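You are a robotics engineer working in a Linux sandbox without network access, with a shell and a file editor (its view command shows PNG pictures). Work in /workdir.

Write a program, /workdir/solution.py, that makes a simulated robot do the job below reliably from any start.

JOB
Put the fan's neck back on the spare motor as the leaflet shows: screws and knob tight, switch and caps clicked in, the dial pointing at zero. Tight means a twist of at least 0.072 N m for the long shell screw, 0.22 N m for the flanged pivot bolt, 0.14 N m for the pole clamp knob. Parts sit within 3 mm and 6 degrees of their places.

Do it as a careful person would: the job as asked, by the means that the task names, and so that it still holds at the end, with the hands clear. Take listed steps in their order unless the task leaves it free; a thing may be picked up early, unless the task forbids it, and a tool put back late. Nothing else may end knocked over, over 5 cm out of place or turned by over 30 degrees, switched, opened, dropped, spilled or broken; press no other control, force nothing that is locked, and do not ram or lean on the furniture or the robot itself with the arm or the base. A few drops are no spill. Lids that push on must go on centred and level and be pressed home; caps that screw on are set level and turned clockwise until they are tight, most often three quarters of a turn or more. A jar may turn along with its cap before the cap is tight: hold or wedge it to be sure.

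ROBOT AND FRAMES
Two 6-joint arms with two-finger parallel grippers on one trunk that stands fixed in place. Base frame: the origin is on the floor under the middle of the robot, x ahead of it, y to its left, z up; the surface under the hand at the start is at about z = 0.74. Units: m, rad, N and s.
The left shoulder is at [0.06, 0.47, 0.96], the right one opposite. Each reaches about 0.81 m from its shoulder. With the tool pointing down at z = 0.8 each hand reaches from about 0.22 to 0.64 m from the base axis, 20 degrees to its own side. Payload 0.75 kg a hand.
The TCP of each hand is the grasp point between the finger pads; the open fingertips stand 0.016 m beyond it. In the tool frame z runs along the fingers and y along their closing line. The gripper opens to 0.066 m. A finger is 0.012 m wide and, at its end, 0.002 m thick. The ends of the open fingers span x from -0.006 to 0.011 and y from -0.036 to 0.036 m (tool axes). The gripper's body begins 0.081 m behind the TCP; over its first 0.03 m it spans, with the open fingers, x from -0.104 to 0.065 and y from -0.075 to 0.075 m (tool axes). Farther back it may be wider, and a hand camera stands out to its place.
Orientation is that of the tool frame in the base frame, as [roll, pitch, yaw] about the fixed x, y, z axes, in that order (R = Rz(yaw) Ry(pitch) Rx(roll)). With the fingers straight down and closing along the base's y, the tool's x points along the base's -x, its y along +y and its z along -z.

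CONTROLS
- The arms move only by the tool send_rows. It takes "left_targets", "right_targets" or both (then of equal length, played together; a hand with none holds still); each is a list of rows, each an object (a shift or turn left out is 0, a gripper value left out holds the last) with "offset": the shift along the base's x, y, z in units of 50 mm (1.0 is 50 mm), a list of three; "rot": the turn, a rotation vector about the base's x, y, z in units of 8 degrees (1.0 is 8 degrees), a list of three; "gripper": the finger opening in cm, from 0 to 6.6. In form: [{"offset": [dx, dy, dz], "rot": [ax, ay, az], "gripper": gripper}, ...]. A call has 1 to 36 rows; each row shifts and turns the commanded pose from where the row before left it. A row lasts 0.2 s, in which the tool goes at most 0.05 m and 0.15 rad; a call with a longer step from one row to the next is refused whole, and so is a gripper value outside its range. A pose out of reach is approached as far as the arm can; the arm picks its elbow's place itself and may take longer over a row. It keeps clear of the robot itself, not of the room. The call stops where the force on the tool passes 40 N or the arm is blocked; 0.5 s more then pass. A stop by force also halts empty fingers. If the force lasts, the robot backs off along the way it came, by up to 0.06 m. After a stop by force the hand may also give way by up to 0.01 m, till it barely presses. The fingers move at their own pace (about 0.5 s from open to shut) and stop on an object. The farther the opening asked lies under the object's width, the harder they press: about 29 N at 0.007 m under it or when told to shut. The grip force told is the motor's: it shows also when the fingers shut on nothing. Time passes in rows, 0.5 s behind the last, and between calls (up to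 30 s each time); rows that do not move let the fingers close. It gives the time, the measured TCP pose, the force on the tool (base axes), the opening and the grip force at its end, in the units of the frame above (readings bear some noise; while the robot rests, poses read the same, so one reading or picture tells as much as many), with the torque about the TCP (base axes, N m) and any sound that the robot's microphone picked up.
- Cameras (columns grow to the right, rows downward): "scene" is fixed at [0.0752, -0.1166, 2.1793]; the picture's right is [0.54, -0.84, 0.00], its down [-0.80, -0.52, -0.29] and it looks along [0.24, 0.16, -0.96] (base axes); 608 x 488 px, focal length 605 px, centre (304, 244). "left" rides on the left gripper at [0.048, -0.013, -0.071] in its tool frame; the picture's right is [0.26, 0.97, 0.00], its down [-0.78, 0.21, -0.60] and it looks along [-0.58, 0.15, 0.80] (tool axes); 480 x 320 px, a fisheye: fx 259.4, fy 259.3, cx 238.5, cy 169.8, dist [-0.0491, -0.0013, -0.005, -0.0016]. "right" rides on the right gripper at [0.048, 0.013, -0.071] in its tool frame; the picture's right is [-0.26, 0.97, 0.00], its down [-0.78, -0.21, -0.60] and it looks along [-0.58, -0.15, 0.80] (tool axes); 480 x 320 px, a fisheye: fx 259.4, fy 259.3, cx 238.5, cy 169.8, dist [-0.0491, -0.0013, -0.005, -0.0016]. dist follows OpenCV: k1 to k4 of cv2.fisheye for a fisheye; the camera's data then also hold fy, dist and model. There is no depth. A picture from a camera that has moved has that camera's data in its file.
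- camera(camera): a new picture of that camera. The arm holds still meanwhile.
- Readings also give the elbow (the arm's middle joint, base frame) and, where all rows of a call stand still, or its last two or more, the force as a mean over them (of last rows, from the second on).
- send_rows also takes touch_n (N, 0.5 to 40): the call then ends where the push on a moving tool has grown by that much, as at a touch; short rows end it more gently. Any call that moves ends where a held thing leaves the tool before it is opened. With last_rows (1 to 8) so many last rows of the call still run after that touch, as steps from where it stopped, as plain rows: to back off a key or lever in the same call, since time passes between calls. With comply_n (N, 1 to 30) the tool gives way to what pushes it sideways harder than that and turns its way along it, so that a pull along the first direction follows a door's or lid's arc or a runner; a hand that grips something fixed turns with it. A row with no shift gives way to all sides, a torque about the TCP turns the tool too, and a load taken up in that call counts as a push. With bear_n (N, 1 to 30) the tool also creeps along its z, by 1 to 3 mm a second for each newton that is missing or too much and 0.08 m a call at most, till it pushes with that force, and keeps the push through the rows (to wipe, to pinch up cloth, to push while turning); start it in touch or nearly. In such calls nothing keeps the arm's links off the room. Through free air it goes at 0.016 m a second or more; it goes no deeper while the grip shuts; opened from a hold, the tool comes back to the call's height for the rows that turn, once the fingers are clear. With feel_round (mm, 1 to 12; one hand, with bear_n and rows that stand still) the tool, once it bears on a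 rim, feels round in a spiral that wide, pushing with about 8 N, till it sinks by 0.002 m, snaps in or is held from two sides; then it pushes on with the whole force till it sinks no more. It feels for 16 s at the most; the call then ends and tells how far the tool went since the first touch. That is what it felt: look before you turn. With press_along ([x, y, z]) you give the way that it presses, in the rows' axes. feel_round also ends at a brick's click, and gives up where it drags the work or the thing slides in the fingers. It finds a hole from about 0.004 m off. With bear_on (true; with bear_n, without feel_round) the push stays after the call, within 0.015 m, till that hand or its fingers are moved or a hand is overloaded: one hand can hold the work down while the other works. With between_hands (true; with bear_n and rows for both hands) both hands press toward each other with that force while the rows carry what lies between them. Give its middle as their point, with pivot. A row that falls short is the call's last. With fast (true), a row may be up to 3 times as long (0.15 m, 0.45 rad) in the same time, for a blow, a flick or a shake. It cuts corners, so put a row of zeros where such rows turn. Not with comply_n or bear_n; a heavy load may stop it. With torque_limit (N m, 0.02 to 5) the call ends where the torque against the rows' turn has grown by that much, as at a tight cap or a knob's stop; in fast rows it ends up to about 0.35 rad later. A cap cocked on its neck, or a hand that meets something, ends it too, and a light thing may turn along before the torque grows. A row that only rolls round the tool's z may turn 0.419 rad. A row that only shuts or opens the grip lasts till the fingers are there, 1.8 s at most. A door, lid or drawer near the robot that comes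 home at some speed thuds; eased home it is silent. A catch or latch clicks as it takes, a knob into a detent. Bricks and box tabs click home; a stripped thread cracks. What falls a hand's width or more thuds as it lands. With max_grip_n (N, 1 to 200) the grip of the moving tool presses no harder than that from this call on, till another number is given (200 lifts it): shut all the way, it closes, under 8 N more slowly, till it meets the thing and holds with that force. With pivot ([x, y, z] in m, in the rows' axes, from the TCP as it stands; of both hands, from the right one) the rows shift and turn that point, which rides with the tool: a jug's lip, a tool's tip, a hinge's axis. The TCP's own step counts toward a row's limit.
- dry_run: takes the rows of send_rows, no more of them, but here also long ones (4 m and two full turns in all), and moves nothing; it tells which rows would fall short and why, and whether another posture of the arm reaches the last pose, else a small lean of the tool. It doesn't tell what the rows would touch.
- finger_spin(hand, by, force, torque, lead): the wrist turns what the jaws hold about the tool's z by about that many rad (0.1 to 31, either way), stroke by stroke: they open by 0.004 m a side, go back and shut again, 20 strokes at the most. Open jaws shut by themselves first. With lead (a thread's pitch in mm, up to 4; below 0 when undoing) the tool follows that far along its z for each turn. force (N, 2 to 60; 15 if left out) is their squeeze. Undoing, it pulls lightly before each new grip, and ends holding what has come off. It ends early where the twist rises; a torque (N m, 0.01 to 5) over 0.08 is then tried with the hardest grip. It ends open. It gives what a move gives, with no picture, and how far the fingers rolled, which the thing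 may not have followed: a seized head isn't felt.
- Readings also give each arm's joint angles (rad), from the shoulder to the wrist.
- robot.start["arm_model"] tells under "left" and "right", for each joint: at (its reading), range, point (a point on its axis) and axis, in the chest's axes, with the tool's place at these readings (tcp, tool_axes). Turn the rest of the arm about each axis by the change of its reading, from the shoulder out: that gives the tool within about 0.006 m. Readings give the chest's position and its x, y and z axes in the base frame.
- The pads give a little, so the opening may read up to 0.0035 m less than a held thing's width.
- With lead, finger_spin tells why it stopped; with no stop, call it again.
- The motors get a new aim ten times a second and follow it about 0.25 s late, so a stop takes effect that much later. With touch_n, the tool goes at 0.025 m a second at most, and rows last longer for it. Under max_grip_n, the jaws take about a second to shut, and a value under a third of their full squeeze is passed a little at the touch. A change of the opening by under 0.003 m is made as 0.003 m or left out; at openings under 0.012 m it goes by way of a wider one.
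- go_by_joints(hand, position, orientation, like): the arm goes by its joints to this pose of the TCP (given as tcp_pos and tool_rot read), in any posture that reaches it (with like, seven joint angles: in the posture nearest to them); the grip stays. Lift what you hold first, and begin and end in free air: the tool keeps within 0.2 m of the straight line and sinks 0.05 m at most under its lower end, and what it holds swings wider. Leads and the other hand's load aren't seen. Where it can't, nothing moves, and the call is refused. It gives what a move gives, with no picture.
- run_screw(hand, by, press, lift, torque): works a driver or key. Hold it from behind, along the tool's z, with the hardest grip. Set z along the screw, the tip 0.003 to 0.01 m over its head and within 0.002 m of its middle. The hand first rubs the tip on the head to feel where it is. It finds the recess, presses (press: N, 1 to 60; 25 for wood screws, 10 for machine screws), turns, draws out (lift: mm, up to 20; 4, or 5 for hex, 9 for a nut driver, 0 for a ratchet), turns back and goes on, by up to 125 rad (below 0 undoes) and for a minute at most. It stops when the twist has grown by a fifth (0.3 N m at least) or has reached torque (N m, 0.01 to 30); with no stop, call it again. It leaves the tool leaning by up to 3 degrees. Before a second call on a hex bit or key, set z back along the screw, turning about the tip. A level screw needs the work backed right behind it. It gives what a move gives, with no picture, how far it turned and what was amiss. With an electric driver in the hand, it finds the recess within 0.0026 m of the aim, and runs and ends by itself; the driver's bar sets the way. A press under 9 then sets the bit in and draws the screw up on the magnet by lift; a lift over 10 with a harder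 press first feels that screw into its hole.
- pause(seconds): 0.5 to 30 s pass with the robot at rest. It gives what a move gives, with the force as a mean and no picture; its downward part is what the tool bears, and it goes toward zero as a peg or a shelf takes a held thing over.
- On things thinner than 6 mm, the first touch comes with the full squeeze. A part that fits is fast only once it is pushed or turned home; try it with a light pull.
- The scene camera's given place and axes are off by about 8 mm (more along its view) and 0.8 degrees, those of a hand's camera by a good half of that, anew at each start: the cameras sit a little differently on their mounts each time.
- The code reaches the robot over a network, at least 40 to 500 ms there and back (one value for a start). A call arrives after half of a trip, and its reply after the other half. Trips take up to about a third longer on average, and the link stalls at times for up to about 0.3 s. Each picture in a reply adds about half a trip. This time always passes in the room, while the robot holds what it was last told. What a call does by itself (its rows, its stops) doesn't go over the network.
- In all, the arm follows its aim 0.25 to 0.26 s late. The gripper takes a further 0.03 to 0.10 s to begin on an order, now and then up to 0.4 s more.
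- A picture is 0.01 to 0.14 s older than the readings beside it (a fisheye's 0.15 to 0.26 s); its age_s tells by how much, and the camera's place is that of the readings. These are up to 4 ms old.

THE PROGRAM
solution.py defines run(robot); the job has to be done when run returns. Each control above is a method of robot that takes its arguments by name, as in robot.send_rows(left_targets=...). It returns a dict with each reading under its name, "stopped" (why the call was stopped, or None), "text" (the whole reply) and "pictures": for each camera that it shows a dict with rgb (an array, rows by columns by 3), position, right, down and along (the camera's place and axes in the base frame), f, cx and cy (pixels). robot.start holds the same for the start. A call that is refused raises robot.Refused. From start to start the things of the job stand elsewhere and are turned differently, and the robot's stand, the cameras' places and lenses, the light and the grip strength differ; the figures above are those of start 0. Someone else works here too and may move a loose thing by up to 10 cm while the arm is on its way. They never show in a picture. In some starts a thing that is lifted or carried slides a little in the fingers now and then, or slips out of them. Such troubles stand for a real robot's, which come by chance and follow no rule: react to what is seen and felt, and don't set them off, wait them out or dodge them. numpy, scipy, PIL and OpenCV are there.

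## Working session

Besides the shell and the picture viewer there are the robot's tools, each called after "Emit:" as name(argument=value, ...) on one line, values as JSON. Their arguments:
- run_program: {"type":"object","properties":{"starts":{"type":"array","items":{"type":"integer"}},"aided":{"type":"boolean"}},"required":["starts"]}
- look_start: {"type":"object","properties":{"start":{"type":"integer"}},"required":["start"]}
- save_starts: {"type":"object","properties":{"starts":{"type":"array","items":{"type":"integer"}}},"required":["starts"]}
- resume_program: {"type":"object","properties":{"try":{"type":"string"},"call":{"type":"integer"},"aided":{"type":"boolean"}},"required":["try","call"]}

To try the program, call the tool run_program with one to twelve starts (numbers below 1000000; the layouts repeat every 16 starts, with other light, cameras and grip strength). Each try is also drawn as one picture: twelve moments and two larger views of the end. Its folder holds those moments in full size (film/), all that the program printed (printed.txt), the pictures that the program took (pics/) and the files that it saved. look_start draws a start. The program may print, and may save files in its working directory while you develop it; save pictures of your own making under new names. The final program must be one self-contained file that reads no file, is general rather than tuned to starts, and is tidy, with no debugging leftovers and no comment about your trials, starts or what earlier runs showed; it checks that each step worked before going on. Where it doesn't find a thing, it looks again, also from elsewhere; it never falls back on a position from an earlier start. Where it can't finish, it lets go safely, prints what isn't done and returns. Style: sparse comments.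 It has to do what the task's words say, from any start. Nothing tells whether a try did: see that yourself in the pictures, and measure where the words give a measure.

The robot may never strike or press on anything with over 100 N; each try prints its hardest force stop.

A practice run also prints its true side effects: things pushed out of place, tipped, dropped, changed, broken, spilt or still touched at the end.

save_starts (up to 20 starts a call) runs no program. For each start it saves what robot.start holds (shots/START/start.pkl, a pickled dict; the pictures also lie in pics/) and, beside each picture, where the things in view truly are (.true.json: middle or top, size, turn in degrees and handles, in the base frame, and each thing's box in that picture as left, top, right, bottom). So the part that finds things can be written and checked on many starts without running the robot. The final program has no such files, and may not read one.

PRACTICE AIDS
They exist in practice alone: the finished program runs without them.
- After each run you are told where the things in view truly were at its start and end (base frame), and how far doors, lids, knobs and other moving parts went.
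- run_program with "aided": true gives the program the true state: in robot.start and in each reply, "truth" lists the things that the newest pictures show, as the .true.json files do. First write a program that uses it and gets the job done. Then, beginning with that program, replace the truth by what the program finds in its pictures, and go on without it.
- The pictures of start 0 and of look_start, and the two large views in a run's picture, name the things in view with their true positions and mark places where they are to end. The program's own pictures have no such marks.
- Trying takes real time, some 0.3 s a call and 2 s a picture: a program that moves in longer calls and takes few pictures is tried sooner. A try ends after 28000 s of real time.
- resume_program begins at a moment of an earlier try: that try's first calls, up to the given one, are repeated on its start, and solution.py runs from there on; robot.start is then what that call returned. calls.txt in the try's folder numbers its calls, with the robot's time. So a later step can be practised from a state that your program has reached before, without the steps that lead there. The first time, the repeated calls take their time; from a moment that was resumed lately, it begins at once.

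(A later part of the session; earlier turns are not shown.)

```bash
cd /workdir; cat src/a_geom.py src/d_arm.py
```

```text
import collections
import contextlib
import copy
import functools
import itertools

import cv2
import numpy as np
from scipy import ndimage
from scipy.spatial import ConvexHull

MM = 0.001
DEG = np.pi / 180
TABLE = 0.74
EX, EY, EZ = np.eye(3)


# ---------------------------------------------------------------- poses

def norm(v):
    return float(np.linalg.norm(v))


def unit(v):
    v = np.asarray(v, float)
    return v / (np.linalg.norm(v, axis=-1, keepdims=True) + 1e-12)


def rot(w):
    return cv2.Rodrigues(np.asarray(w, float))[0]


def rotvec(R):
    w = np.array([R[2, 1] - R[1, 2], R[0, 2] - R[2, 0], R[1, 0] - R[0, 1]]) / 2
    s, c = norm(w), (np.trace(R) - 1) / 2
    if s < 1e-4:
        return w if c > 0 else cv2.Rodrigues(np.ascontiguousarray(R))[0].ravel()
    return w * np.arctan2(s, c) / s


def pose(p=(0, 0, 0), R=None):
    T = np.eye(4)
    T[:3, 3] = p
    if R is not None:
        T[:3, :3] = R
    return T


def shift(x=0.0, y=0.0, z=0.0):
    """A translation given in millimetres."""
    return pose(np.array([x, y, z]) * MM)


def turn(axis, degrees):
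    return pose(R=rot(np.asarray(axis) * degrees * DEG))


def inv(T):
    return pose(-T[:3, :3].T @ T[:3, 3], T[:3, :3].T)


def apply(T, points):
    return np.asarray(points) @ T[:3, :3].T + T[:3, 3]


def exp(x):
    return pose(x[:3], rot(x[3:6]))


def log(T):
    return np.r_[T[:3, 3], rotvec(T[:3, :3])]


def about(point, w):
    R = rot(w)
    return pose(point - R @ point, R)


def skew(v):
    return np.array([[0, -v[2], v[1]], [v[2], 0, -v[0]], [-v[1], v[0], 0]])


def adjoint(T):
    R = T[:3, :3]
    A = np.zeros((6, 6))
    A[:3, :3] = A[3:, 3:] = R
    A[:3, 3:] = skew(T[:3, 3]) @ R
    return A


def spread(mm, degrees):
    """Covariance of a pose from standard deviations along and about its axes."""
    return np.diag(np.r_[np.ones(3) * mm * MM, np.ones(3) * degrees * DEG] ** 2)


def heading(v):
    return np.arctan2(v[1], v[0]) / DEG


def angle(a, b):
    return np.arccos(np.clip(unit(a) @ unit(b), -1, 1)) / DEG


def wrap(degrees, period=360):
    return (degrees + period / 2) % period - period / 2


# ---------------------------------------------------------------- solids (sizes in millimetres)

GRAZE = 0.15 * MM


def line(a, b, step=1.0):
    """Samples of an edge: rows of point and tangent."""
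    a, b = np.array(a, float), np.array(b, float)
    n = max(1, round(norm(b - a) / step))
    s = (np.arange(n)[:, None] + 0.5) / n
    return np.hstack([(a + s * (b - a)) * MM, np.tile(unit(b - a), (n, 1))])


def outline(corners, step=1.0):
    return np.vstack([line(a, b, step) for a, b in zip(corners, np.roll(corners, -1, 0))])


def circle(r, z, x=0.0, y=0.0):
    n = max(16, round(2 * np.pi * r))
    a = (np.arange(n) + 0.5) * 2 * np.pi / n
    c, s, o = np.cos(a), np.sin(a), np.zeros(n)
    return np.stack([(x + r * c) * MM, (y + r * s) * MM, o + z * MM, -s, c, o], 1)


def moved(T, edges):
    return np.hstack([apply(T, edges[:, :3]), edges[:, 3:] @ T[:3, :3].T])


def span(planes, origin, rays):
    """Where rays from one origin enter and leave a convex set of planes."""
    rate = rays @ planes[:, :3].T
    rate[np.abs(rate) < 1e-9] = 1e-9
    t = -(planes[:, :3] @ origin + planes[:, 3]) / rate
    return np.maximum(np.where(rate < 0, t, 0).max(1), 0), np.where(rate > 0, t, 9).min(1)


class Hull:
    def __init__(self, corners, drawn=True):
        self.corners = np.array(corners, float) * MM
        hull = ConvexHull(self.corners)
        self.planes = np.unique(hull.equations.round(7), axis=0)
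        edges = [np.zeros((0, 6))]
        for i, j in itertools.product(range(len(hull.simplices)), range(3)):
            k = hull.neighbors[i, j]
            if drawn and k > i and hull.equations[i, :3] @ hull.equations[k, :3] < 0.95:
                edges.append(line(*self.corners[np.delete(hull.simplices[i], j)] / MM))
        self.creases = np.vstack(edges)

    def edges(self, eye):
        return self.creases

    def hit(self, origin, rays):
        near, far = span(self.planes + [0, 0, 0, GRAZE], origin, rays)
        return np.where(near < far, near, np.inf)

    def distance(self, points):
        return (points @ self.planes[:, :3].T + self.planes[:, 3]).max(-1)


def box(x, y, z, drawn=True):
    """Each side is a (from, to) pair, or a width about zero."""
    sides = [s if isinstance(s, tuple) else (-s / 2, s / 2) for s in (x, y, z)]
    return Hull(list(itertools.product(*sides)), drawn)


class Lathe:
    """A closed (radius, height) profile turned about z; half keeps only the side with that sign of x."""

    CELL = 0.1

    def __init__(self, profile, place=None, half=0, drawn=True):
        P = np.array(profile, float)
        self.place = np.eye(4) if place is None else place
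        self.back, self.half, self.drawn = inv(self.place), half, drawn
        r, low, high = P[:, 0].max(), P[:, 1].min(), P[:, 1].max()
        self.bound = box((-r * (half <= 0), r * (half >= 0)), 2 * r, (low, high), False)
        self.corners = apply(self.place, self.bound.corners)
        self.low = low - 1
        solid = np.zeros((int((high - low + 2) / self.CELL), int((r + 1) / self.CELL)), np.uint8)
        cv2.fillPoly(solid, [np.round((P - [0, self.low]) / self.CELL).astype(np.int32)], 1)
        outer, inner = (cv2.distanceTransform(m, cv2.DIST_L2, 5) for m in (1 - solid, solid))
        self.field = (outer - inner + solid) * self.CELL * MM
        creases, bends, walls = [np.zeros((0, 6))], [np.zeros((0, 10))], []
        for a, b, c in zip(np.roll(P, 1, 0), P, np.roll(P, -1, 0)):
            if b[0] > 0 and angle(b - a, c - b) > 32:
                creases.append(circle(*b))
            elif b[0] > 0:
                ring = circle(*b)
                bends.append(np.hstack([ring, np.tile(np.r_[b - a, c - b], (len(ring), 1))]))
            if abs(c[1] - b[1]) > 0.01 and b[0] + c[0] > 0:
                walls.append(line([b[0], 0, b[1]], [c[0], 0, c[1]]))
        if half:
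            creases += [outline([(0, s * p[0], p[1]) for p in P]) for s in (1, -1)]
        self.creases, self.bends, self.walls = np.vstack(creases), np.vstack(bends), np.vstack(walls)

    def edges(self, eye):
        if not self.drawn:
            return np.zeros((0, 6))
        e = apply(self.back, eye)
        r, z, dr, dz = self.walls[:, [0, 2, 3, 5]].T
        cos = (r + dr / dz * (e[2] - z)) / (np.hypot(e[0], e[1]) + 1e-9)
        ok = np.abs(cos) < 0.98
        B = self.bends
        out, up = ((e[:2] - B[:, :2]) * unit(B[:, :2])).sum(1), e[2] - B[:, 2]
        found = [self.creases, B[(B[:, 7] * out - B[:, 6] * up) * (B[:, 9] * out - B[:, 8] * up) < 0, :6]]
        for side in (1, -1):
            a = np.arctan2(e[1], e[0]) + side * np.arccos(cos[ok])
            c, s = np.cos(a), np.sin(a)
            points = np.stack([r[ok] * c, r[ok] * s, z[ok]], 1)
            normals = np.stack([dz[ok] * c, dz[ok] * s, -dr[ok]], 1)
            found.append(np.hstack([points, unit(np.cross(normals, points - e))]))
        found = np.vstack(found)
        return moved(self.place, found[found[:, 0] * self.half >= 0])

    def inner_distance(self, x, y, z):
        rows, cols = self.field.shape
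        u, v = np.sqrt(x * x + y * y) / (self.CELL * MM), (z / MM - self.low) / self.CELL
        i, j = np.clip(v, 0, rows - 1), np.minimum(u, cols - 1)
        beyond = np.sqrt((u - j) ** 2 + (v - i) ** 2) * (self.CELL * MM)
        return self.field[(i + 0.5).astype(np.int32), (j + 0.5).astype(np.int32)] + beyond

    def hit(self, origin, rays):
        origin, rays = apply(self.back, origin), rays @ self.place[:3, :3]
        near, far = span(self.bound.planes + [0, 0, 0, GRAZE], origin, rays)
        depth = np.full(len(rays), np.inf)
        ids = np.flatnonzero(near < far)
        t = near[ids]
        while len(ids):
            d = self.inner_distance(*(origin + rays[ids] * t[:, None]).T)
            inside = d < -GRAZE
            depth[ids[inside]] = t[inside]
            t = t + np.maximum(0.8 * d, 0) + 0.6 * MM
            on = ~inside & (t < far[ids])
            ids, t = ids[on], t[on]
        return depth

    def distance(self, points):
        p = apply(self.back, points)
        d = self.inner_distance(p[..., 0], p[..., 1], p[..., 2])
        return np.maximum(d, -self.half * p[..., 0]) if self.half else d


class Squarish(Lathe):
    """A lathe with rounded squares for sections, and lines drawn round it at some heights."""

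    def __init__(self, profile, power, lines):
        super().__init__(profile)
        a = np.linspace(0, 2 * np.pi, 97)
        section = np.stack([np.cos(a), np.sin(a), 0 * a], 1)
        section /= np.linalg.norm(section, power, axis=1, keepdims=True)
        r, _, z = np.vstack([line([a[0], 0, a[1]], [b[0], 0, b[1]]) for a, b in zip(profile, profile[1:])])[:, :3].T
        self.power, self.skin = power, r[:, None, None] * section + z[:, None, None] * EZ
        self.normals = unit(np.cross(*np.gradient(ndimage.gaussian_filter1d(self.skin, 1, 0), axis=(0, 1))))
        self.lines = [outline((np.interp(h * MM, z, r) * section[1:] / MM + h * EZ)) for h in lines]

    def inner_distance(self, x, y, z):
        return super().inner_distance((np.abs(x) ** self.power + np.abs(y) ** self.power) ** (1 / self.power), 0, z)

    def edges(self, eye):
        found = list(self.lines)
        grid = np.dstack([self.skin, self.normals, (self.normals * (self.skin - eye)).sum(-1)])
        for a, b in ((grid[:-1], grid[1:]), (grid[:, :-1], grid[:, 1:])):
            for sign in (1, -1):
                rim = (sign * a[..., 6] < 0) & (sign * b[..., 6] > 0)
                at = a[rim] + (b - a)[rim] * a[rim][:, 6:] / (a - b)[rim][:, 6:]
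                found.append(np.hstack([at[:, :3], unit(np.cross(at[:, 3:6], at[:, :3] - eye))]))
        return np.vstack(found)


def tube(outer, z0, z1, inner=0.0, place=None, drawn=True):
    return Lathe([(inner, z0), (outer, z0), (outer, z1), (inner, z1)], place, drawn=drawn)


class Shape:
    """Solids, and marks: further edges drawn on them."""

    def __init__(self, solids, marks=()):
        self.solids, self.marks = solids, list(marks)
        self.lows, self.highs = np.array([(s.corners.min(0), s.corners.max(0)) for s in solids]).transpose(1, 0, 2)
        self.low, self.high = self.lows.min(0), self.highs.max(0)
        self.middle = (self.low + self.high) / 2
        self.radius = norm(self.high - self.low) / 2

    def hit(self, origin, rays):
        middles, sizes = (self.lows + self.highs) / 2 - origin, (self.highs - self.lows) / 2
        passing = np.maximum(middles @ rays.T, 0) ** 2 > (middles ** 2 - sizes ** 2).sum(1)[:, None]
        depth = np.full(len(rays), np.inf)
        for solid, ids in zip(self.solids, map(np.flatnonzero, passing)):
            if len(ids):
                depth[ids] = np.minimum(depth[ids], solid.hit(origin, rays[ids]))
        return depth

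    def distance(self, points):
        return np.min([s.distance(points) for s in self.solids], 0)

    def edges(self, eye):
        return np.vstack([s.edges(eye) for s in self.solids] + self.marks)

    def __add__(self, other):
        return Shape(self.solids + other.solids, self.marks + other.marks)


# ---------------------------------------------------------------- an arm

DOWN = turn(EY, 180)
PAD = np.array([3.0, 0, 13.0]) * MM
TIP = np.array([0, 0, 15.4]) * MM
WIDEST = 66 * MM
REACH = 0.6
# A joint hangs by SAG, trails its aim by PLAY in the way it last moved, and gives by 1 / STIFFNESS under a torque.
SAG = np.array([0, 20.0, 8.0, 0, 1.0, 0]) * 1e-3
PLAY = np.array([2.5, 15.0, 6.0, 3.0, 3.5, 3.0]) * 1e-3
LEEWAY = np.array([0.05, 0.003, 0.05, 0.05, 0.05, 0.05])
TICK = 1.6e-3
STIFFNESS = np.array([200.0, 430, 430, 100, 100, 50])
ROLL_STIFFNESS = 9.3
# Doubt about the arm's base, its joints' zeros and the camera's mount.
DOUBT = np.r_[np.array([20, 20, 7]) * MM, np.array([0.4, 0.4, 2, 0.6, 0.6, 0.6, 2.5, 2.5, 2.5]) * DEG, [3.5 * MM] * 3, [0.45 * DEG] * 3]
FINGERS = {side: finger_shape(side) for side in (1, -1)}
FAT_FINGERS = {side: finger_shape(side, 0.9) for side in (1, -1)}


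class Trouble(Exception):
    """A step went otherwise than planned."""


def spun(axis, angles):
    """Rotations about one coordinate axis, as a stack of poses."""
    i, j = (axis + 1) % 3, (axis + 2) % 3
    T = np.zeros(np.shape(angles) + (4, 4)) + np.eye(4)
    T[..., i, i] = T[..., j, j] = np.cos(angles)
    T[..., j, i] = np.sin(angles)
    T[..., i, j] = -T[..., j, i]
    return T


def small_log(T):
    w = [T[..., 2, 1] - T[..., 1, 2], T[..., 0, 2] - T[..., 2, 0], T[..., 1, 0] - T[..., 0, 1]]
    return np.concatenate([T[..., :3, 3], np.stack(w, -1) / 2], -1)


def lifted(T, height):
    return pose(EZ * height) @ T


def between(A, B, share):
    return pose(A[:3, 3] + share * (B[:3, 3] - A[:3, 3]), rot(share * rotvec(B[:3, :3] @ A[:3, :3].T)) @ A[:3, :3])


class Arm:
    """Kinematics, calibration and motion. Poses are true ones; joint values are as the motors read them."""

    def __init__(self, robot, side):
        self.robot, self.side = robot, side
        model, chest = robot.start["arm_model"][side], np.array(robot.start["chest position"])
        self.shoulder, elbow, wrist = np.array(model["point"])[[1, 3, 5]] + chest
        tool = pose(model["tcp"] + chest, np.array(model["tool_axes"]).T)
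        self.links = norm(elbow - self.shoulder), norm(wrist - elbow), norm(tool[:3, 3] - wrist)
        self.forget()
        real = [0, 1, 3, 4, 5, 6]
        q = self.nominal_joints(tool)
        self.signs = np.sign((self.jacobian(q)[3:].T * np.array(model["axis"])[real]).sum(1))
        self.zeros = q - self.signs * np.array(model["at"])[real]
        self.limits = np.sort(self.zeros + self.signs * np.array(model["range"])[real].T, 0) + [[1], [-1]] * LEEWAY
        self.read(robot.start)
        self.lens = Picture(robot.start["pictures"][side])
        self.mount = inv(self.nominal(self.q)) @ self.lens.T
        self.aim, self.way, self.lag = self.q, np.zeros(6), -SAG
        self.held, self.grasp, self.clicked = None, None, False

    # kinematics

    def chain(self, q):
        """Frames at the elbow, the wrist and the tool."""
        upper, fore, hand = (pose(EX * length) for length in self.links)
        elbow = pose(self.shoulder) @ spun(2, q[..., 0]) @ spun(1, q[..., 1]) @ upper
        wrist = elbow @ spun(1, q[..., 2]) @ fore
        return elbow, wrist, wrist @ spun(0, q[..., 3]) @ spun(1, q[..., 4]) @ spun(0, q[..., 5]) @ (hand @ spun(1, np.pi / 2))

    def nominal(self, q):
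        return self.chain(q)[2]

    def nominal_joints(self, T):
        upper, fore, hand = self.links
        v = T[..., :3, 3] - hand * T[..., :3, 2] - self.shoulder
        waist = np.arctan2(v[..., 1], v[..., 0])
        elbow = np.arccos(np.clip(((v * v).sum(-1) - upper ** 2 - fore ** 2) / (2 * upper * fore), -1, 1))
        shoulder = -np.arctan2(v[..., 2], np.hypot(v[..., 0], v[..., 1])) - np.arctan2(fore * np.sin(elbow), upper + fore * np.cos(elbow))
        M = spun(1, -shoulder - elbow) @ spun(2, -waist) @ T @ spun(1, -np.pi / 2)
        wrist = np.arctan2(M[..., 1, 0], -M[..., 2, 0]), np.arccos(np.clip(M[..., 0, 0], -1, 1)), np.arctan2(M[..., 0, 1], M[..., 0, 2])
        return np.stack([waist, shoulder, elbow, *wrist], -1)

    def base(self, errors):
        return pose(self.shoulder) @ exp(errors[:6]) @ pose(-self.shoulder)

    def true(self, q, errors=None):
        errors = self.errors if errors is None else errors
        return self.base(errors) @ self.nominal(q + errors[6:12])

    def joints(self, T):
        return self.nominal_joints(inv(self.base(self.errors)) @ T) - self.errors[6:12]

    def stretch(self, q):
        upper, fore, _ = self.links
        return np.sqrt(upper ** 2 + fore ** 2 + 2 * upper * fore * np.cos(q[..., 2]))

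    def allows(self, q):
        within = ((q > self.limits[0]) & (q < self.limits[1])).all(-1)
        return within & (self.stretch(q) < REACH) & (self.stretch(q) > 0.17) & (q[..., 4] > 0.2) & (np.abs(q[..., [0, 3]]) < 1.9).all(-1)

    def jacobian(self, q, point=(0, 0, 0)):
        """How a point of the tool moves and turns with each joint, in the room's axes."""
        T = self.true(q + np.vstack([np.zeros(6), np.eye(6) * 1e-6])) @ pose(point)
        return adjoint(pose(R=T[0, :3, :3])) @ small_log(inv(T[0]) @ T[1:]).T / 1e-6

    @property
    def tool(self):
        return self.true(self.q)

    # calibration

    def forget(self):
        self.errors, self.doubt, self.sightings = np.zeros(18), np.diag(DOUBT ** 2), []

    def eye(self, q, errors=None):
        """The camera's pose in the room, or without joint values in the tool's frame."""
        errors = self.errors if errors is None else errors
        mount = self.mount @ exp(errors[12:])
        return mount if q is None else self.true(q, errors) @ mount

    def eye_jacobian(self, q):
        back = np.linalg.inv(self.eye(q))
        return np.stack([small_log(back @ self.eye(q, self.errors + e)) for e in np.eye(18) * 1e-6], -1) / 1e-6

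    def compare(self, picture, shape, T, others, carried=False, **search):
        """Fits a shape whose pose T is known, in the room or on the tool, within the doubt about the camera."""
        A, J = adjoint(inv(T) @ picture.T), self.eye_jacobian(None if carried else picture.q)
        return Fit(shape, T, A @ (2 * J @ self.doubt @ J.T + spread(0.4, 0.12)) @ A.T, [picture], others, **search)

    def learn(self, picture, T, fit, carried=False):
        """Takes a good fit as a measurement of where the camera truly is."""
        if fit.count < 60 or fit.score < 0.27:
            return False
        q, A = None if carried else picture.q, adjoint(inv(fit.T) @ picture.T)
        information = 0.3 * A.T @ fit.information @ A
        information = np.linalg.solve(np.eye(6) + information @ spread(0.15, 0.05), information)
        self.sightings.append((q, self.eye(q) @ inv(picture.T) @ T @ inv(fit.T) @ picture.T, information))
        self.calibrate()
        self.place(picture)
        return True

    def recentre(self):
        """Shifts and turns all sightings so that the arm's base stands at its own place; returns that change."""
        change = inv(self.base(self.errors * np.isin(range(18), (0, 1, 5))))
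        self.sightings = [(q, T if q is None else change @ T, information) for q, T, information in self.sightings]
        self.calibrate()
        return change

    def calibrate(self):
        groups = [[s for s in self.sightings if (s[0] is None) == carried] for carried in (False, True)]
        for _ in range(3):
            H, b = np.diag(DOUBT ** -2), -self.errors / DOUBT ** 2
            for group in filter(None, groups):
                q, seen, information = zip(*group)
                q = None if q[0] is None else np.array(q)
                miss = small_log(np.linalg.inv(self.eye(q)) @ np.array(seen))
                J = np.broadcast_to(self.eye_jacobian(q), (len(miss), 6, 18))
                chi = np.einsum("ni,nij,nj->n", miss, information, miss)
                weighted = J.transpose(0, 2, 1) @ (np.array(information) / np.sqrt(1 + chi / 8)[:, None, None])
                H, b = H + (weighted @ J).sum(0), b + (weighted @ miss[..., None]).sum(0)[:, 0]
            self.doubt = np.linalg.inv(H)
            self.errors = self.errors + self.doubt @ b

    def place(self, picture):
        picture.T = self.eye(picture.q)
        back = inv(self.eye(None))
        picture.blockers[:2] = [(FAT_FINGERS[s], back @ pose(EY * s * picture.width / 2)) for s in (1, -1)]

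    def picture(self):
        picture = Picture(self.robot.camera(camera=self.side)["pictures"][self.side])
        picture.q, picture.width, picture.arm = self.q, self.width, self
        self.place(picture)
        return picture

    def sight_fingers(self, picture):
        solids = [Hull(s.corners / MM + [0, side * picture.width / MM / 2, 0], i == 0)
                  for side in (1, -1) for i, s in enumerate(FINGERS[side].solids)]
        picture.blockers = []
        fit = self.compare(picture, Shape(solids), self.true(picture.q), [], carried=True, **WIDE_SEARCH)
        self.learn(picture, self.true(picture.q), fit, carried=True)
        self.place(picture)
        return fit

    # motion

    def read(self, reply):
        self.q = self.zeros + self.signs * np.delete(reply[self.side + "_joint angles"], 2)
        self.width = reply[self.side + "_width"]
        self.force, self.torque = np.array(reply[self.side + "_contact_force"]), np.array(reply[self.side + "_ft_torque"])

    def aim_for(self, q, way=0):
        """The aim under which the joints come to rest at q, having moved a given way; the shoulder's load grows with reach."""
        load = np.ones(6)
        load[1] = (self.links[0] * np.cos(q[1]) + self.links[1] * np.cos(q[1] + q[2])) / 0.48
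        return q + (self.lag + PLAY * way) * load

    def jump(self, q, mend=True):
        """Goes by the joints, after which the aim is known exactly, whereas rows let it drift."""
        T = self.nominal(q)
        angles = np.arctan2(T[2, 1], T[2, 2]), -np.arcsin(T[2, 0]), np.arctan2(T[1, 0], T[0, 0])
        like = np.insert((q - self.zeros) * self.signs, 2, 0)
        self.moved(q, self.robot.go_by_joints(hand=self.side, position=T[:3, 3].tolist(), orientation=np.array(angles).tolist(),
                                              like=like.tolist()), mend)

    def moved(self, aim, reply, mend=True):
        self.read(reply)
        self.aim = aim
        self.clicked |= any(line.startswith("heard") and ("snap" in line or "click" in line) for line in reply["text"].splitlines())
        if reply["stopped"]:
            self.aim, self.way = self.q, np.zeros(6)
            if mend:
                with contextlib.suppress(self.robot.Refused):
                    self.jump(self.aim_for(self.q), mend=False)
            raise Trouble(f"the {self.side} arm was stopped")

    def play(self, aims, opening=None, fast=False):
        """Sends joint aims as rows."""
        steps = []
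        for a, b in zip([self.aim, *aims], aims):
            way = log(inv(self.nominal(a)) @ self.nominal(b))
            steps += list(np.linspace(a, b, 2 + int(max(norm(way[:3]) / 0.048, norm(way[3:]) / (0.42 if fast else 0.145))))[1:])
        for first in range(0, len(steps), 36):
            part = np.array(steps[first:first + 36])
            T = self.nominal(np.vstack([self.aim, part]))
            rows = [{"offset": ((B[:3, 3] - A[:3, 3]) / 0.05).round(9).tolist(),
                     "rot": (rotvec(B[:3, :3] @ A[:3, :3].T) / (8 * DEG)).round(9).tolist()} for A, B in zip(T, T[1:])]
            if opening is not None:
                rows[0]["gripper"] = float(np.clip(opening * 100, 0, 6.6))
            self.moved(part[-1], self.robot.send_rows(**{self.side + "_targets": rows}, fast=fast))

    def follow(self, path, opening=None, rest=0, free=True):
        """Moves the joints along a path. In free air, what they fall short by is made up for in later moves."""
        aims, start = [], self.q
        for before, q in zip([start, *path], path):
            self.way = np.clip(self.way + (q - before) / 0.0005, -1, 1)
            aims.append(self.aim_for(q, self.way))
        self.play(aims + aims[-1:] * rest, opening)
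        if free:
            short = (path[-1] - self.q) * (np.abs(self.q - start) > 0.006)
            self.lag = np.clip(self.lag + 0.2 * short, -SAG - PLAY, -SAG + PLAY)

    def nudge(self, step, relax=False, ticks=1):
        """A small step of some joints; one that sticks gets a further tick each time. Relaxed, the others don't creep."""
        way = np.sign(step)
        change = way * np.maximum(way * (self.aim_for(self.q + step, 0.85 * way) - self.aim), ticks * TICK)
        if relax:
            change = np.where(way, change, self.aim_for(self.q) - self.aim)
        self.way = np.where(way, way, self.way * (not relax))
        try:
            self.jump(self.aim + change)
        except self.robot.Refused as e:
            note("refused", e)
            self.play([self.aim + change])

    def grip(self, opening):
        self.play([self.aim], opening)

    def roll(self, by, point=TIP):
        """Rolls the hand clockwise about the line from the wrist through a point of the tool."""
        axis = unit(point + EZ * self.links[2])
        q = self.joints(self.tool @ np.array([about(point, axis * a) for a in np.linspace(0, by, 2 + int(abs(by) / 0.34))]))
        self.play(list(self.aim + np.unwrap(q, axis=0)[1:] - q[0]), fast=True)

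    def twist(self):
        """The torque with which the hand rolls clockwise, from how far it trails its aim."""
        return (self.aim[5] - self.q[5]) * ROLL_STIFFNESS

    def paced(self, a, b):
        """A straight way in joint space, cut into rows."""
        shares = np.linspace(0, 1, 41)
        T = self.nominal(a + shares[:, None] * (b - a))
        steps = small_log(np.linalg.inv(T[:-1]) @ T[1:])
        time = np.r_[0, np.cumsum(np.maximum(np.linalg.norm(steps[:, :3], axis=1) / 0.032, np.linalg.norm(steps[:, 3:], axis=1) / 0.1))]
        return list(a + np.interp(np.linspace(0, time[-1], int(time[-1]) + 2)[1:], time, shares)[:, None] * (b - a))

    def glide(self, T, pace=6 * MM, **how):
        """Moves the tool in a straight line."""
        start = self.tool
        way = log(inv(start) @ T)
        n = 1 + int(max(norm(way[:3]) / pace, norm(way[3:]) / 0.08))
        path = self.joints(np.array([between(start, T, (i + 1) / n) for i in range(n)]))
        if (self.stretch(path) > REACH + 4 * MM).any() or np.abs(np.diff([self.q, *path], axis=0)).max() > 1:
            raise Trouble("that lies out of reach")
        self.follow(list(path), **how)

    def settle(self, T, point=PAD, within=0.45 * MM, height=None, tries=9):
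        """Sets the wrist so that the shoulder alone, in going down, takes a point of the tool to its place in T.

        With a tolerance for the height, the elbow takes it there instead, which it does in finer steps.
        """
        joints = [1 if height is None else 2, 3, 4, 5]
        for left in range(tries, -1, -1):
            miss = apply(T, point) - apply(self.tool, point)
            twist = rotvec(T[:3, :3] @ self.tool[:3, :3].T)[2]
            J = self.jacobian(self.q, point)[[0, 1, 2, 5]]
            if height is not None and abs(miss[2]) < height:
                miss[2] = 0
            step, A = np.zeros(6), J[:, joints]
            step[joints] = np.linalg.solve(A.T @ A + 0.01 ** 2 * np.eye(4), A.T @ np.r_[miss, twist])
            off = np.abs(step) * np.r_[0, 0, 0, np.linalg.norm(J[:2, 3:5], axis=0), 0.045] / within
            off[2] = 0 if height is None else abs(miss[2]) / height
            if off.max() < 1 or not left:
                return
            step *= off >= 1
            if 0 < abs(step[3]) < 0.005:
                step[0], step[3] = step[3] * (J[:2, 3] @ J[:2, 0]) / (J[:2, 0] @ J[:2, 0]), 0
            self.nudge(step, relax=True)

    def trim(self, T, point=PAD, within=1 * MM):
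        """Brings all joints to their values for T, till a point of the tool is in its place."""
        for _ in range(6):
            step = self.joints(T) - self.q
            if norm(apply(T, point) - apply(self.tool, point)) < within or np.abs(step).max() < 1.5 * TICK:
                return
            self.nudge(step * (np.abs(step) > 1.5 * TICK), relax=True)

    def draw_out(self, height, step):
        """Lifts a thing out of a narrow hole, each joint aiming only a little ahead, so that it doesn't wedge."""
        T = self.tool
        for _ in range(40):
            risen = max(self.height(T), 0)
            if risen > height:
                return
            way = self.joints(lifted(T, 1.2 * risen + step)) - self.q
            self.nudge(way * (np.abs(way) > TICK), relax=True)
            note("sink", self, T, PAD)
        raise Trouble("it sticks in its hole")

    def height(self, T, point=PAD):
        return (apply(self.tool, point) - apply(T, point))[2]

    def bears(self):
        return self.force[2] > 8

    def dip(self, T, point=PAD, ticks=1):
        """Lowers the tool by the shoulder till it bears or is down at T; tells how far above T it is then."""
        for _ in range(14):
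            left = self.height(T, point)
            if left < 0.6 * MM or self.bears():
                break
            self.nudge(np.eye(6)[1] * min(left, 3 * MM) / -self.jacobian(self.q, point)[2, 1], ticks=ticks)
            note("sink", self, T, point)
        return self.height(T, point)
```

```bash
cd /workdir; cat src/g_hands.py src/i_driver.py
```

```text
# ---------------------------------------------------------------- taking and setting down

EMPTY = 1.5 * MM
PECKS = [np.zeros(3)] * 2 + [turn(EZ, a)[:3, 0] * r * MM for r, step in ((1.2, 90), (2.2, 60)) for a in range(0, 360, step)]


class Hands(Room):
    """Looks, takes parts and sets them down."""

    def parked(self, arm):
        return arm.nominal_joints(pose([0.3, arm.shoulder[1], TABLE + 0.27]) @ DOWN)

    def go(self, arm, T, opening=None):
        for other in self.arms:
            if other is not arm and other.held is None:
                self.park(other)
        q = arm.joints(T)
        if not arm.allows(q):
            raise Trouble("that lies out of reach")
        self.travel(arm, q, opening)

    def park(self, arm):
        if np.abs(arm.q - self.parked(arm))[:3].max() > 0.1:
            self.travel(arm, np.r_[self.parked(arm)[:5], np.clip(arm.q[5], -0.5, 0.5)])

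    def sight_bench(self, picture):
        arm = picture.arm
        arm.place(picture)
        search = WIDE_SEARCH if len(arm.sightings) < 10 else {}
        return arm.learn(picture, self.bench.T, arm.compare(picture, self.bench.shape, self.bench.T, self.things(self.bench), **search))

    def look(self, arm):
        picture = arm.picture()
        if arm.held is not None:
            picture.blockers.append((arm.held.shape, inv(arm.eye(None)) @ arm.grasp))
        self.sight_bench(picture)
        return picture

    def refine(self, part, pictures, mm, degrees, blurs=(2, 1)):
        fit = Fit(part.shape, part.T, part.doubt(part.T, mm, degrees), pictures, self.things(part), blurs)
        note("refine", part, pictures, fit)
        if fit.count > 20 and fit.score > 0.25:
            part.T = fit.T
        return fit

    def check_grasp(self, arm, picture, *guesses):
        """Measures how the held part sits in the fingers, in which it may have slid."""
        part, tool = arm.held, arm.true(picture.q)
        picture.blockers.pop()
        fit = Fit(part.shape, tool @ arm.grasp, part.doubt(arm.grasp, (0.7, 0.3, 0.7), (1.5, 2.5, 1.5)), [picture], self.things(), (2, 1))
        slid = max((Fit(part.shape, tool @ grasp, part.doubt(grasp, (2.5, 0.5, 2.5), (4, 10, 4)), [picture], self.things(), (3, 2, 1))
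                    for grasp in (arm.grasp, *guesses)), key=lambda fit: fit.score * (fit.count > 15))
        note("grasp", part, [picture], slid if slid.score > 1.2 * fit.score + 0.04 else fit, tool @ arm.grasp, fit.score, slid.score)
        fit = slid if slid.score > 1.2 * fit.score + 0.04 else fit
        if fit.count > 15 and fit.score > 0.2:
            arm.grasp = inv(tool) @ fit.T
        elif arm.width < EMPTY:
            raise Trouble(f"the {part.name} isn't in the fingers")
        picture.blockers.append((part.shape, inv(arm.eye(None)) @ arm.grasp))

    def seat_of(self, key):
        seat = SEATS[key]
        return self.parts.get(seat.base, self.bench).T @ seat.T

    def check_seat(self, arm, key):
        """Measures afresh what the hand holds and the shell that bears a part's seat."""
        picture = self.look(arm)
        if arm.held is not None:
            self.check_grasp(arm, picture)
        if SEATS[key].base:
            self.refine(self.parts[SEATS[key].base], [picture], (0.4, 0.7, 0.2), 0.3)

    def hover(self, arm, T, opening, least=25 * MM):
        """The lowest pose over T from which the hand can travel."""
        load = None if arm.held is None else apply(arm.grasp, arm.held.points)
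        poses = np.array([lifted(T, h) for h in least + np.arange(0, 60, 5) * MM])
        q = arm.joints(poses)
        ok = arm.allows(q)
        if not ok.any():
            raise Trouble("that lies out of reach")
        return poses[ok][self.clearance(arm, q[ok], opening, self.things(), load, 18 * MM).argmax()]

    def roomiest(self, arm, T, least, most, things, enough=2 * MM):
        """The widest opening for which the fingers have room."""
        openings = np.minimum(np.linspace(most, least, 7), WIDEST)
        return openings[self.clearance(arm, np.tile(arm.joints(T), (7, 1)), openings, things, enough=enough).round(4).argmax()]

    def come_down(self, arm, T, above, point=PAD, opening=None, within=0.45 * MM):
        """Stops a height over T, from where a dip takes a point of the tool to its place."""
        q = arm.joints(T)
        before = arm.true(q + np.eye(6)[1] * above / arm.jacobian(q, point)[2, 1])
        if arm.height(before) > 12 * MM:
            arm.glide(lifted(before, 8 * MM), 12 * MM, opening=opening)
        arm.glide(before, 3 * MM, opening=opening)
        arm.settle(T, point, within)
        note("settled", arm, T, point)

    def take(self, part, take):
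        arm, before, width = take.arm, part.T, part.widths[take.grip]
        above = self.hover(arm, take.tool, take.opening, 30 * MM)
        self.go(arm, above, self.roomiest(arm, above, take.opening, WIDEST, self.things(), 15 * MM))
        if self.refine(part, [self.look(arm)], (1.5, 1.5, 0.5), (0.7, 0.7, 3)).score < 0.19:
            raise Trouble(f"the {part.name} isn't where it was")
        T = part.T @ inv(before) @ take.tool
        if part.fold > 4 or not arm.allows(arm.joints(T)):
            T = pose(apply(T, PAD) - apply(take.tool, PAD)) @ take.tool
        opening = self.roomiest(arm, T, take.opening - 2 * MM, take.opening + 9 * MM, self.things(part))
        self.come_down(arm, T, 5 * MM, opening=opening, within=0.7 * MM)
        arm.dip(T)
        arm.grip(0)
        note("gripped", arm, T, PAD)
        if arm.width < 0.5 * width - 4 * MM or arm.width > take.opening:
            raise Trouble(f"the {part.name} isn't in the fingers")
        lying = inv(arm.tool) @ part.T
        grip = max(part.turns @ part.grips[take.grip], key=lambda grip: np.trace(lying @ grip))
        arm.held, arm.grasp = part, pose((apply(lying @ grip, PAD) - PAD) * [1, 0, 1]) @ inv(grip)
        if self.distance(apply(part.T, part.points), [(self.bench.shape, self.bench.T)]).min() < -3 * MM:
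            arm.draw_out(18 * MM, 3 * MM)
        arm.glide(self.hover(arm, T, width, 30 * MM), 10 * MM, rest=1)
        self.check_grasp(arm, self.look(arm), lying)

    def placing(self, arm, poses, costs=0):
        """The handiest of some poses for the held part, or None."""
        tools = poses @ inv(arm.grasp)
        for rise in (1, 4):
            cost = self.effort(arm, lifted(tools, rise * MM), arm.width + 4 * MM, self.things(), 35) + costs
            if np.isfinite(cost).any():
                return poses[(cost + 0.05 * np.abs(arm.joints(tools)[:, 5] - arm.q[5])).argmin()]
        return None

    def sink(self, arm, depth, point=PAD, pace=4 * MM):
        """Lowers the tool straight by a depth, or till it bears."""
        T = lifted(arm.tool, -depth)
        for _ in range(20):
            left = arm.height(T)
            if left < 4 * MM or arm.bears():
                break
            arm.glide(lifted(T, max(left - pace, 2 * MM)), 2 * MM, free=False)
            note("sink", arm, T, PAD)
        return arm.dip(T, point, 2)

    def press(self, arm, force, point):
        """Bears straight down through a point of the tool till a click or a force, then eases off."""
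        aim = arm.aim
        with contextlib.suppress(Trouble):
            for _ in range(8):
                missing = force - arm.force[2]
                if missing < 1.5 or arm.clicked:
                    break
                arm.play([arm.aim - arm.jacobian(arm.q, point)[2] * min(0.8 * missing, 10) / STIFFNESS])
                note("press", arm, arm.tool, PAD)
            arm.play([aim])

    def withdraw(self, arm):
        """Opens the jaws a little, lifts them clear and opens them as far as there is room."""
        T = arm.tool
        arm.grip(self.roomiest(arm, T, arm.width + 6 * MM, arm.width + 14 * MM, self.things()))
        if arm.held is not None:
            arm.held.T, arm.held = T @ arm.grasp, None
        above = self.hover(arm, T, WIDEST, 25 * MM)
        arm.glide(above, 8 * MM)
        arm.grip(self.roomiest(arm, above, arm.width, WIDEST, self.things(), 10 * MM))

    def set_down(self, arm, stops):
        """Sets the held part down at the best of the stops, and makes sure of how it lies."""
        part, (poses, _, remaining) = arm.held, stops
        goal = self.placing(arm, np.concatenate(poses), np.repeat(np.minimum(remaining, 30), part.fold))
        if goal is None:
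            goal = poses[0, 0]
            T = pose(goal[:3, 3] - arm.tool[:3, 3]) @ arm.tool
            T = lifted(T, TABLE - min(apply(T @ arm.grasp, part.points)[:, 2].min(), apply(T, HAND[:, :3])[:, 2].min() - 3 * MM))
        else:
            T = goal @ inv(arm.grasp)
        self.go(arm, self.hover(arm, T, arm.width))
        self.come_down(arm, T, 5 * MM, within=3 * MM)
        arm.dip(lifted(T, -1 * MM), ticks=2)
        self.withdraw(arm)
        part.T = part.settled(part.T, TABLE)
        if self.refine(part, [self.look(arm)], (2, 2, 0.1), (0.1, 0.1, 5)).score < 0.25:
            raise Trouble(f"the {part.name} doesn't lie as it was set down")


# ---------------------------------------------------------------- the screwdriver

COLLAR, HANDLE, SUNK = 109 * MM, 153 * MM, 64 * MM
STROKE, FREE_TWIST = 5.3, 0.045


class Driving(Search):
    """The right hand fetches the screwdriver by its collar; the left one, which reaches the neck, takes it from behind."""

    meeting = collar_grip = None

    def stance(self, point, tip=TIP, hover=30 * MM, arms=None):
        """The arm and the pose with which a tip of the tool reaches a point most upright."""
        for lean in np.arange(0, 30, 0.5):
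            for arm in sorted(arms or self.arms, key=lambda arm: norm(point - arm.shoulder)):
                T = pose(point) @ turn(EZ, heading(point - arm.shoulder)) @ turn(EY, -lean) @ DOWN @ pose(-tip)
                if arm.stretch(arm.joints(lifted(T, hover))) < REACH - 2 * MM:
                    return arm, T
        raise Trouble("that lies out of reach")

    def first_free(self, arm, tools, moves, things, load=None, enough=15 * MM):
        """The first of some tool poses that leaves the hand room, also after each of some moves, or else the roomiest."""
        spare = np.full(len(tools), enough)
        for poses in (tools, *(move(tools) for move in moves)):
            q = arm.joints(poses)
            ok = arm.allows(q) & (arm.stretch(q) < REACH - 12 * MM) & (np.abs(q[:, 5]) < 2.8) & (q[:, 4] > 0.5) & (spare > 0)
            spare[~ok] = -1
            if ok.any():
                spare[ok] = np.minimum(spare[ok], self.clearance(arm, q[ok], 50 * MM, things, load, enough))
        if spare.max() < 0:
            raise Trouble("there is no room to handle the screwdriver")
        return tools[spare.argmax()]

    def clasp(self, arm, T, back, point):
        """Takes the screwdriver at T, coming along the fingers."""
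        driver, height = self.driver, apply(inv(self.driver.T) @ T, point)[2]
        self.go(arm, T @ pose(-back * EZ), WIDEST)
        if self.refine(driver, [self.look(arm)], (2, 2, 1), (1.5, 1.5, 5), (3, 2, 1)).score < 0.25:
            raise Trouble("the screwdriver isn't where it was")
        T = pose(apply(driver.T, height * EZ) - apply(T, point)) @ T
        arm.glide(T, 12 * MM, opening=46 * MM)
        arm.trim(T, point)
        arm.grip(0)
        note("gripped", arm, T, point)
        if arm.width < 15 * MM:
            raise Trouble("the screwdriver isn't in the fingers")
        grasp = inv(arm.tool) @ driver.T
        arm.held, arm.grasp = driver, pose(-apply(grasp, height * EZ) * EY) @ grasp

    def unclasp(self, arm, back):
        arm.grip(46 * MM)
        arm.held = None
        arm.glide(arm.tool @ pose(-back * EZ), 12 * MM)

    def hold_out(self, arm, T):
        self.go(arm, T)
        self.check_grasp(arm, self.look(arm))
        self.driver.T, self.busy = arm.tool @ arm.grasp, self.arms[arm is self.arms[0]]

    def draw_driver(self):
        """Lifts the screwdriver out of its block with the right hand."""
        arm = self.busy = self.arms[1]
        collar = pose(apply(self.driver.T, COLLAR * EZ))
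        tools = np.array([collar @ turn(EZ, yaw) @ turn(EY, -tilt) @ turn(EX, 180) @ pose(-PAD)
                          for tilt in (70, 64, 58) for yaw in (98, 90, 82, 10, 0)])
        T = self.first_free(arm, tools, (lambda T: lifted(T, 90 * MM), lambda T: T @ shift(z=-55)), self.things(self.driver), enough=8 * MM)
        self.clasp(arm, T, 55 * MM, PAD)
        T, self.collar_grip = arm.tool, inv(arm.grasp)
        arm.draw_out(SUNK - 10 * MM, 6 * MM)
        arm.glide(lifted(T, 90 * MM), free=False)
        self.check_grasp(arm, self.look(arm))

    def pass_left(self):
        left, right = self.arms
        held = pose(R=right.tool[:3, :3]) @ pose(-right.grasp[:3, 3])
        tools = np.array([pose([x, y, TABLE + z]) @ turn(EZ, yaw - heading(held[:3, 2])) @ held for z in (0.07, 0.09)
                          for x, y in ((0.28, 0.03), (0.24, 0.02), (0.3, 0.08), (0.22, -0.01)) for yaw in (125, 115, 135)])
        load = apply(right.grasp, self.driver.points)
        self.hold_out(right, self.first_free(right, tools, (lambda T: T @ shift(z=-55),), self.things(), load))
        self.meeting = self.driver.T
        tools = self.driver.T @ self.driver.turns @ pose(HANDLE * EZ) @ DOWN
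        self.clasp(left, self.first_free(left, tools, (lambda T: T @ shift(z=-85),), self.things(self.driver)), 85 * MM, TIP)
        self.unclasp(right, 55 * MM)
        self.check_grasp(left, self.look(left))

    def pass_right(self):
        left, right = self.arms
        self.hold_out(left, self.meeting @ inv(left.grasp))
        self.clasp(right, self.driver.T @ self.collar_grip, 55 * MM, PAD)
        self.unclasp(left, 85 * MM)
        self.check_grasp(right, self.look(right))

    def sheathe_driver(self):
        """Lowers the screwdriver into its block with the right hand."""
        arm, home = self.arms[1], self.bench.T @ DRIVER_HOLE
        self.go(arm, lifted(home @ inv(arm.grasp), 88 * MM))
        for aside in PECKS:
            self.check_grasp(arm, self.look(arm))
            T, tip = pose(1.5 * aside) @ home @ inv(arm.grasp), arm.grasp[:3, 3]
            arm.glide(lifted(T, SUNK + 3 * MM), 3 * MM)
            arm.trim(lifted(T, SUNK + 3 * MM), tip)
            note("gripped", arm, T, tip)
            self.sink(arm, arm.height(T, tip) - 2 * MM, tip, 7 * MM)
            note("inserted", arm, T, tip)
            if arm.height(T, tip) < SUNK - 20 * MM:
                self.driver.T = home
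                return self.unclasp(arm, 55 * MM)
            arm.glide(lifted(T, SUNK + 12 * MM))
        raise Trouble("the screwdriver doesn't go into its block")

    def wield_driver(self):
        left, right = self.arms
        if left.held is None:
            if right.held is None:
                self.draw_driver()
            self.pass_left()
        return left

    def stow_driver(self):
        left, right = self.arms
        if left.held is not None:
            self.pass_right()
        if right.held is not None:
            self.sheathe_driver()
            if self.refine(self.driver, [self.look(right)], (2, 2, 1), (1.5, 1.5, 5), (3, 2, 1)).score < 0.25:
                raise Trouble("the screwdriver doesn't stand in its block")
        return True

    def wind(self, arm, point, end, goal):
        """Rolls the hand on in small steps; tells whether its twist reached a goal before the roll's end."""
        twists = [0]
        while arm.q[5] < end + 0.3 * (twists[-1] > 0.5 * goal):
            arm.roll(max(0.3 * (1 - max(twists[-1] - FREE_TWIST, 0) / goal), 0.03) if twists[-1] < goal else 0.01, point)
            twists.append(arm.twist())
            if min(twists[-2:]) > goal or arm.width < EMPTY:
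                break
        note("stroke", arm, point, np.array(twists) * 100, [arm.torque[2] * 100])
        return min(twists[-2:]) > goal

    def drive(self, key):
        """Tightens a screw with the screwdriver."""
        arm, seat = self.wield_driver(), SEATS[key]
        for aside in PECKS[:8]:
            head, tip = apply(self.seat_of(key), EZ * seat.thread.head), arm.grasp[:3, 3]
            T = self.stance(head, EZ * tip[2], 12 * MM, [arm])[1] @ turn(EZ, -70)
            self.go(arm, lifted(pose(head - apply(T, tip)) @ T, 12 * MM))
            self.check_seat(arm, key)
            head, tip = apply(self.seat_of(key), EZ * seat.thread.head), arm.grasp[:3, 3]
            T = pose(head + aside - apply(T, tip)) @ T
            self.come_down(arm, T, 3 * MM, tip, within=0.5 * MM)
            arm.nudge(np.eye(6)[2] * 1e-6)
            arm.dip(lifted(T, -7 * MM), tip, 2)
            note("stroke", arm, tip, tip * 1e3)
            note("shot", arm, self.parts[key])
            tight = self.wind(arm, tip, 1.2, 1.4 * seat.thread.torque + 2 * FREE_TWIST)
            note("shot", arm, self.parts[key])
            arm.nudge(np.zeros(6), relax=True)
            arm.glide(lifted(arm.tool, 12 * MM), free=False)
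            if tight:
                return True
        raise Trouble(f"the {self.parts[key].name} doesn't get tight")

    def twirl(self, key):
        """Runs a fastener in with the fingers, stroke by stroke, till it is snug; a knob gets tight that way."""
        part, thread = self.parts[key], SEATS[key].thread
        arm, T = self.stance(apply(self.seat_of(key), EZ * thread.level), hover=22 * MM)
        T, opening = T @ turn(EZ, -STROKE / 2 / DEG), thread.width + 8.5 * MM
        self.go(arm, lifted(T, 22 * MM), opening)
        self.check_seat(arm, key)
        T = pose(apply(self.seat_of(key), EZ * thread.level) - apply(T, TIP)) @ T
        part.T = self.seat_of(key)
        for stroke in range(14):
            left = thread.turns - part.wound
            gap = max(left, 0) * thread.pitch
            if stroke:
                arm.grip(opening)
                arm.roll(-STROKE / 2 - arm.q[5])
            else:
                self.come_down(arm, lifted(T, gap * thread.follow), 1 * MM, TIP, opening, 1.5 * MM)
            arm.settle(lifted(T, gap * thread.follow), TIP, 1.1 * MM, 0.6 * MM + 0.4 * gap * (1 - thread.follow))
            arm.nudge(np.zeros(6), relax=True)
            arm.grip(0)
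            note("stroke", arm, TIP)
            part.wound += STROKE / (2 * np.pi)
            if left > 1.1:
                arm.roll(STROKE)
            elif self.wind(arm, TIP, STROKE / 2, 2 * FREE_TWIST + 1.4 * thread.torque * (not thread.head)) or thread.head and left < -0.5:
                arm.nudge(np.zeros(6), relax=True)
                self.withdraw(arm)
                return True
        raise Trouble(f"the {part.name} doesn't get tight")
```

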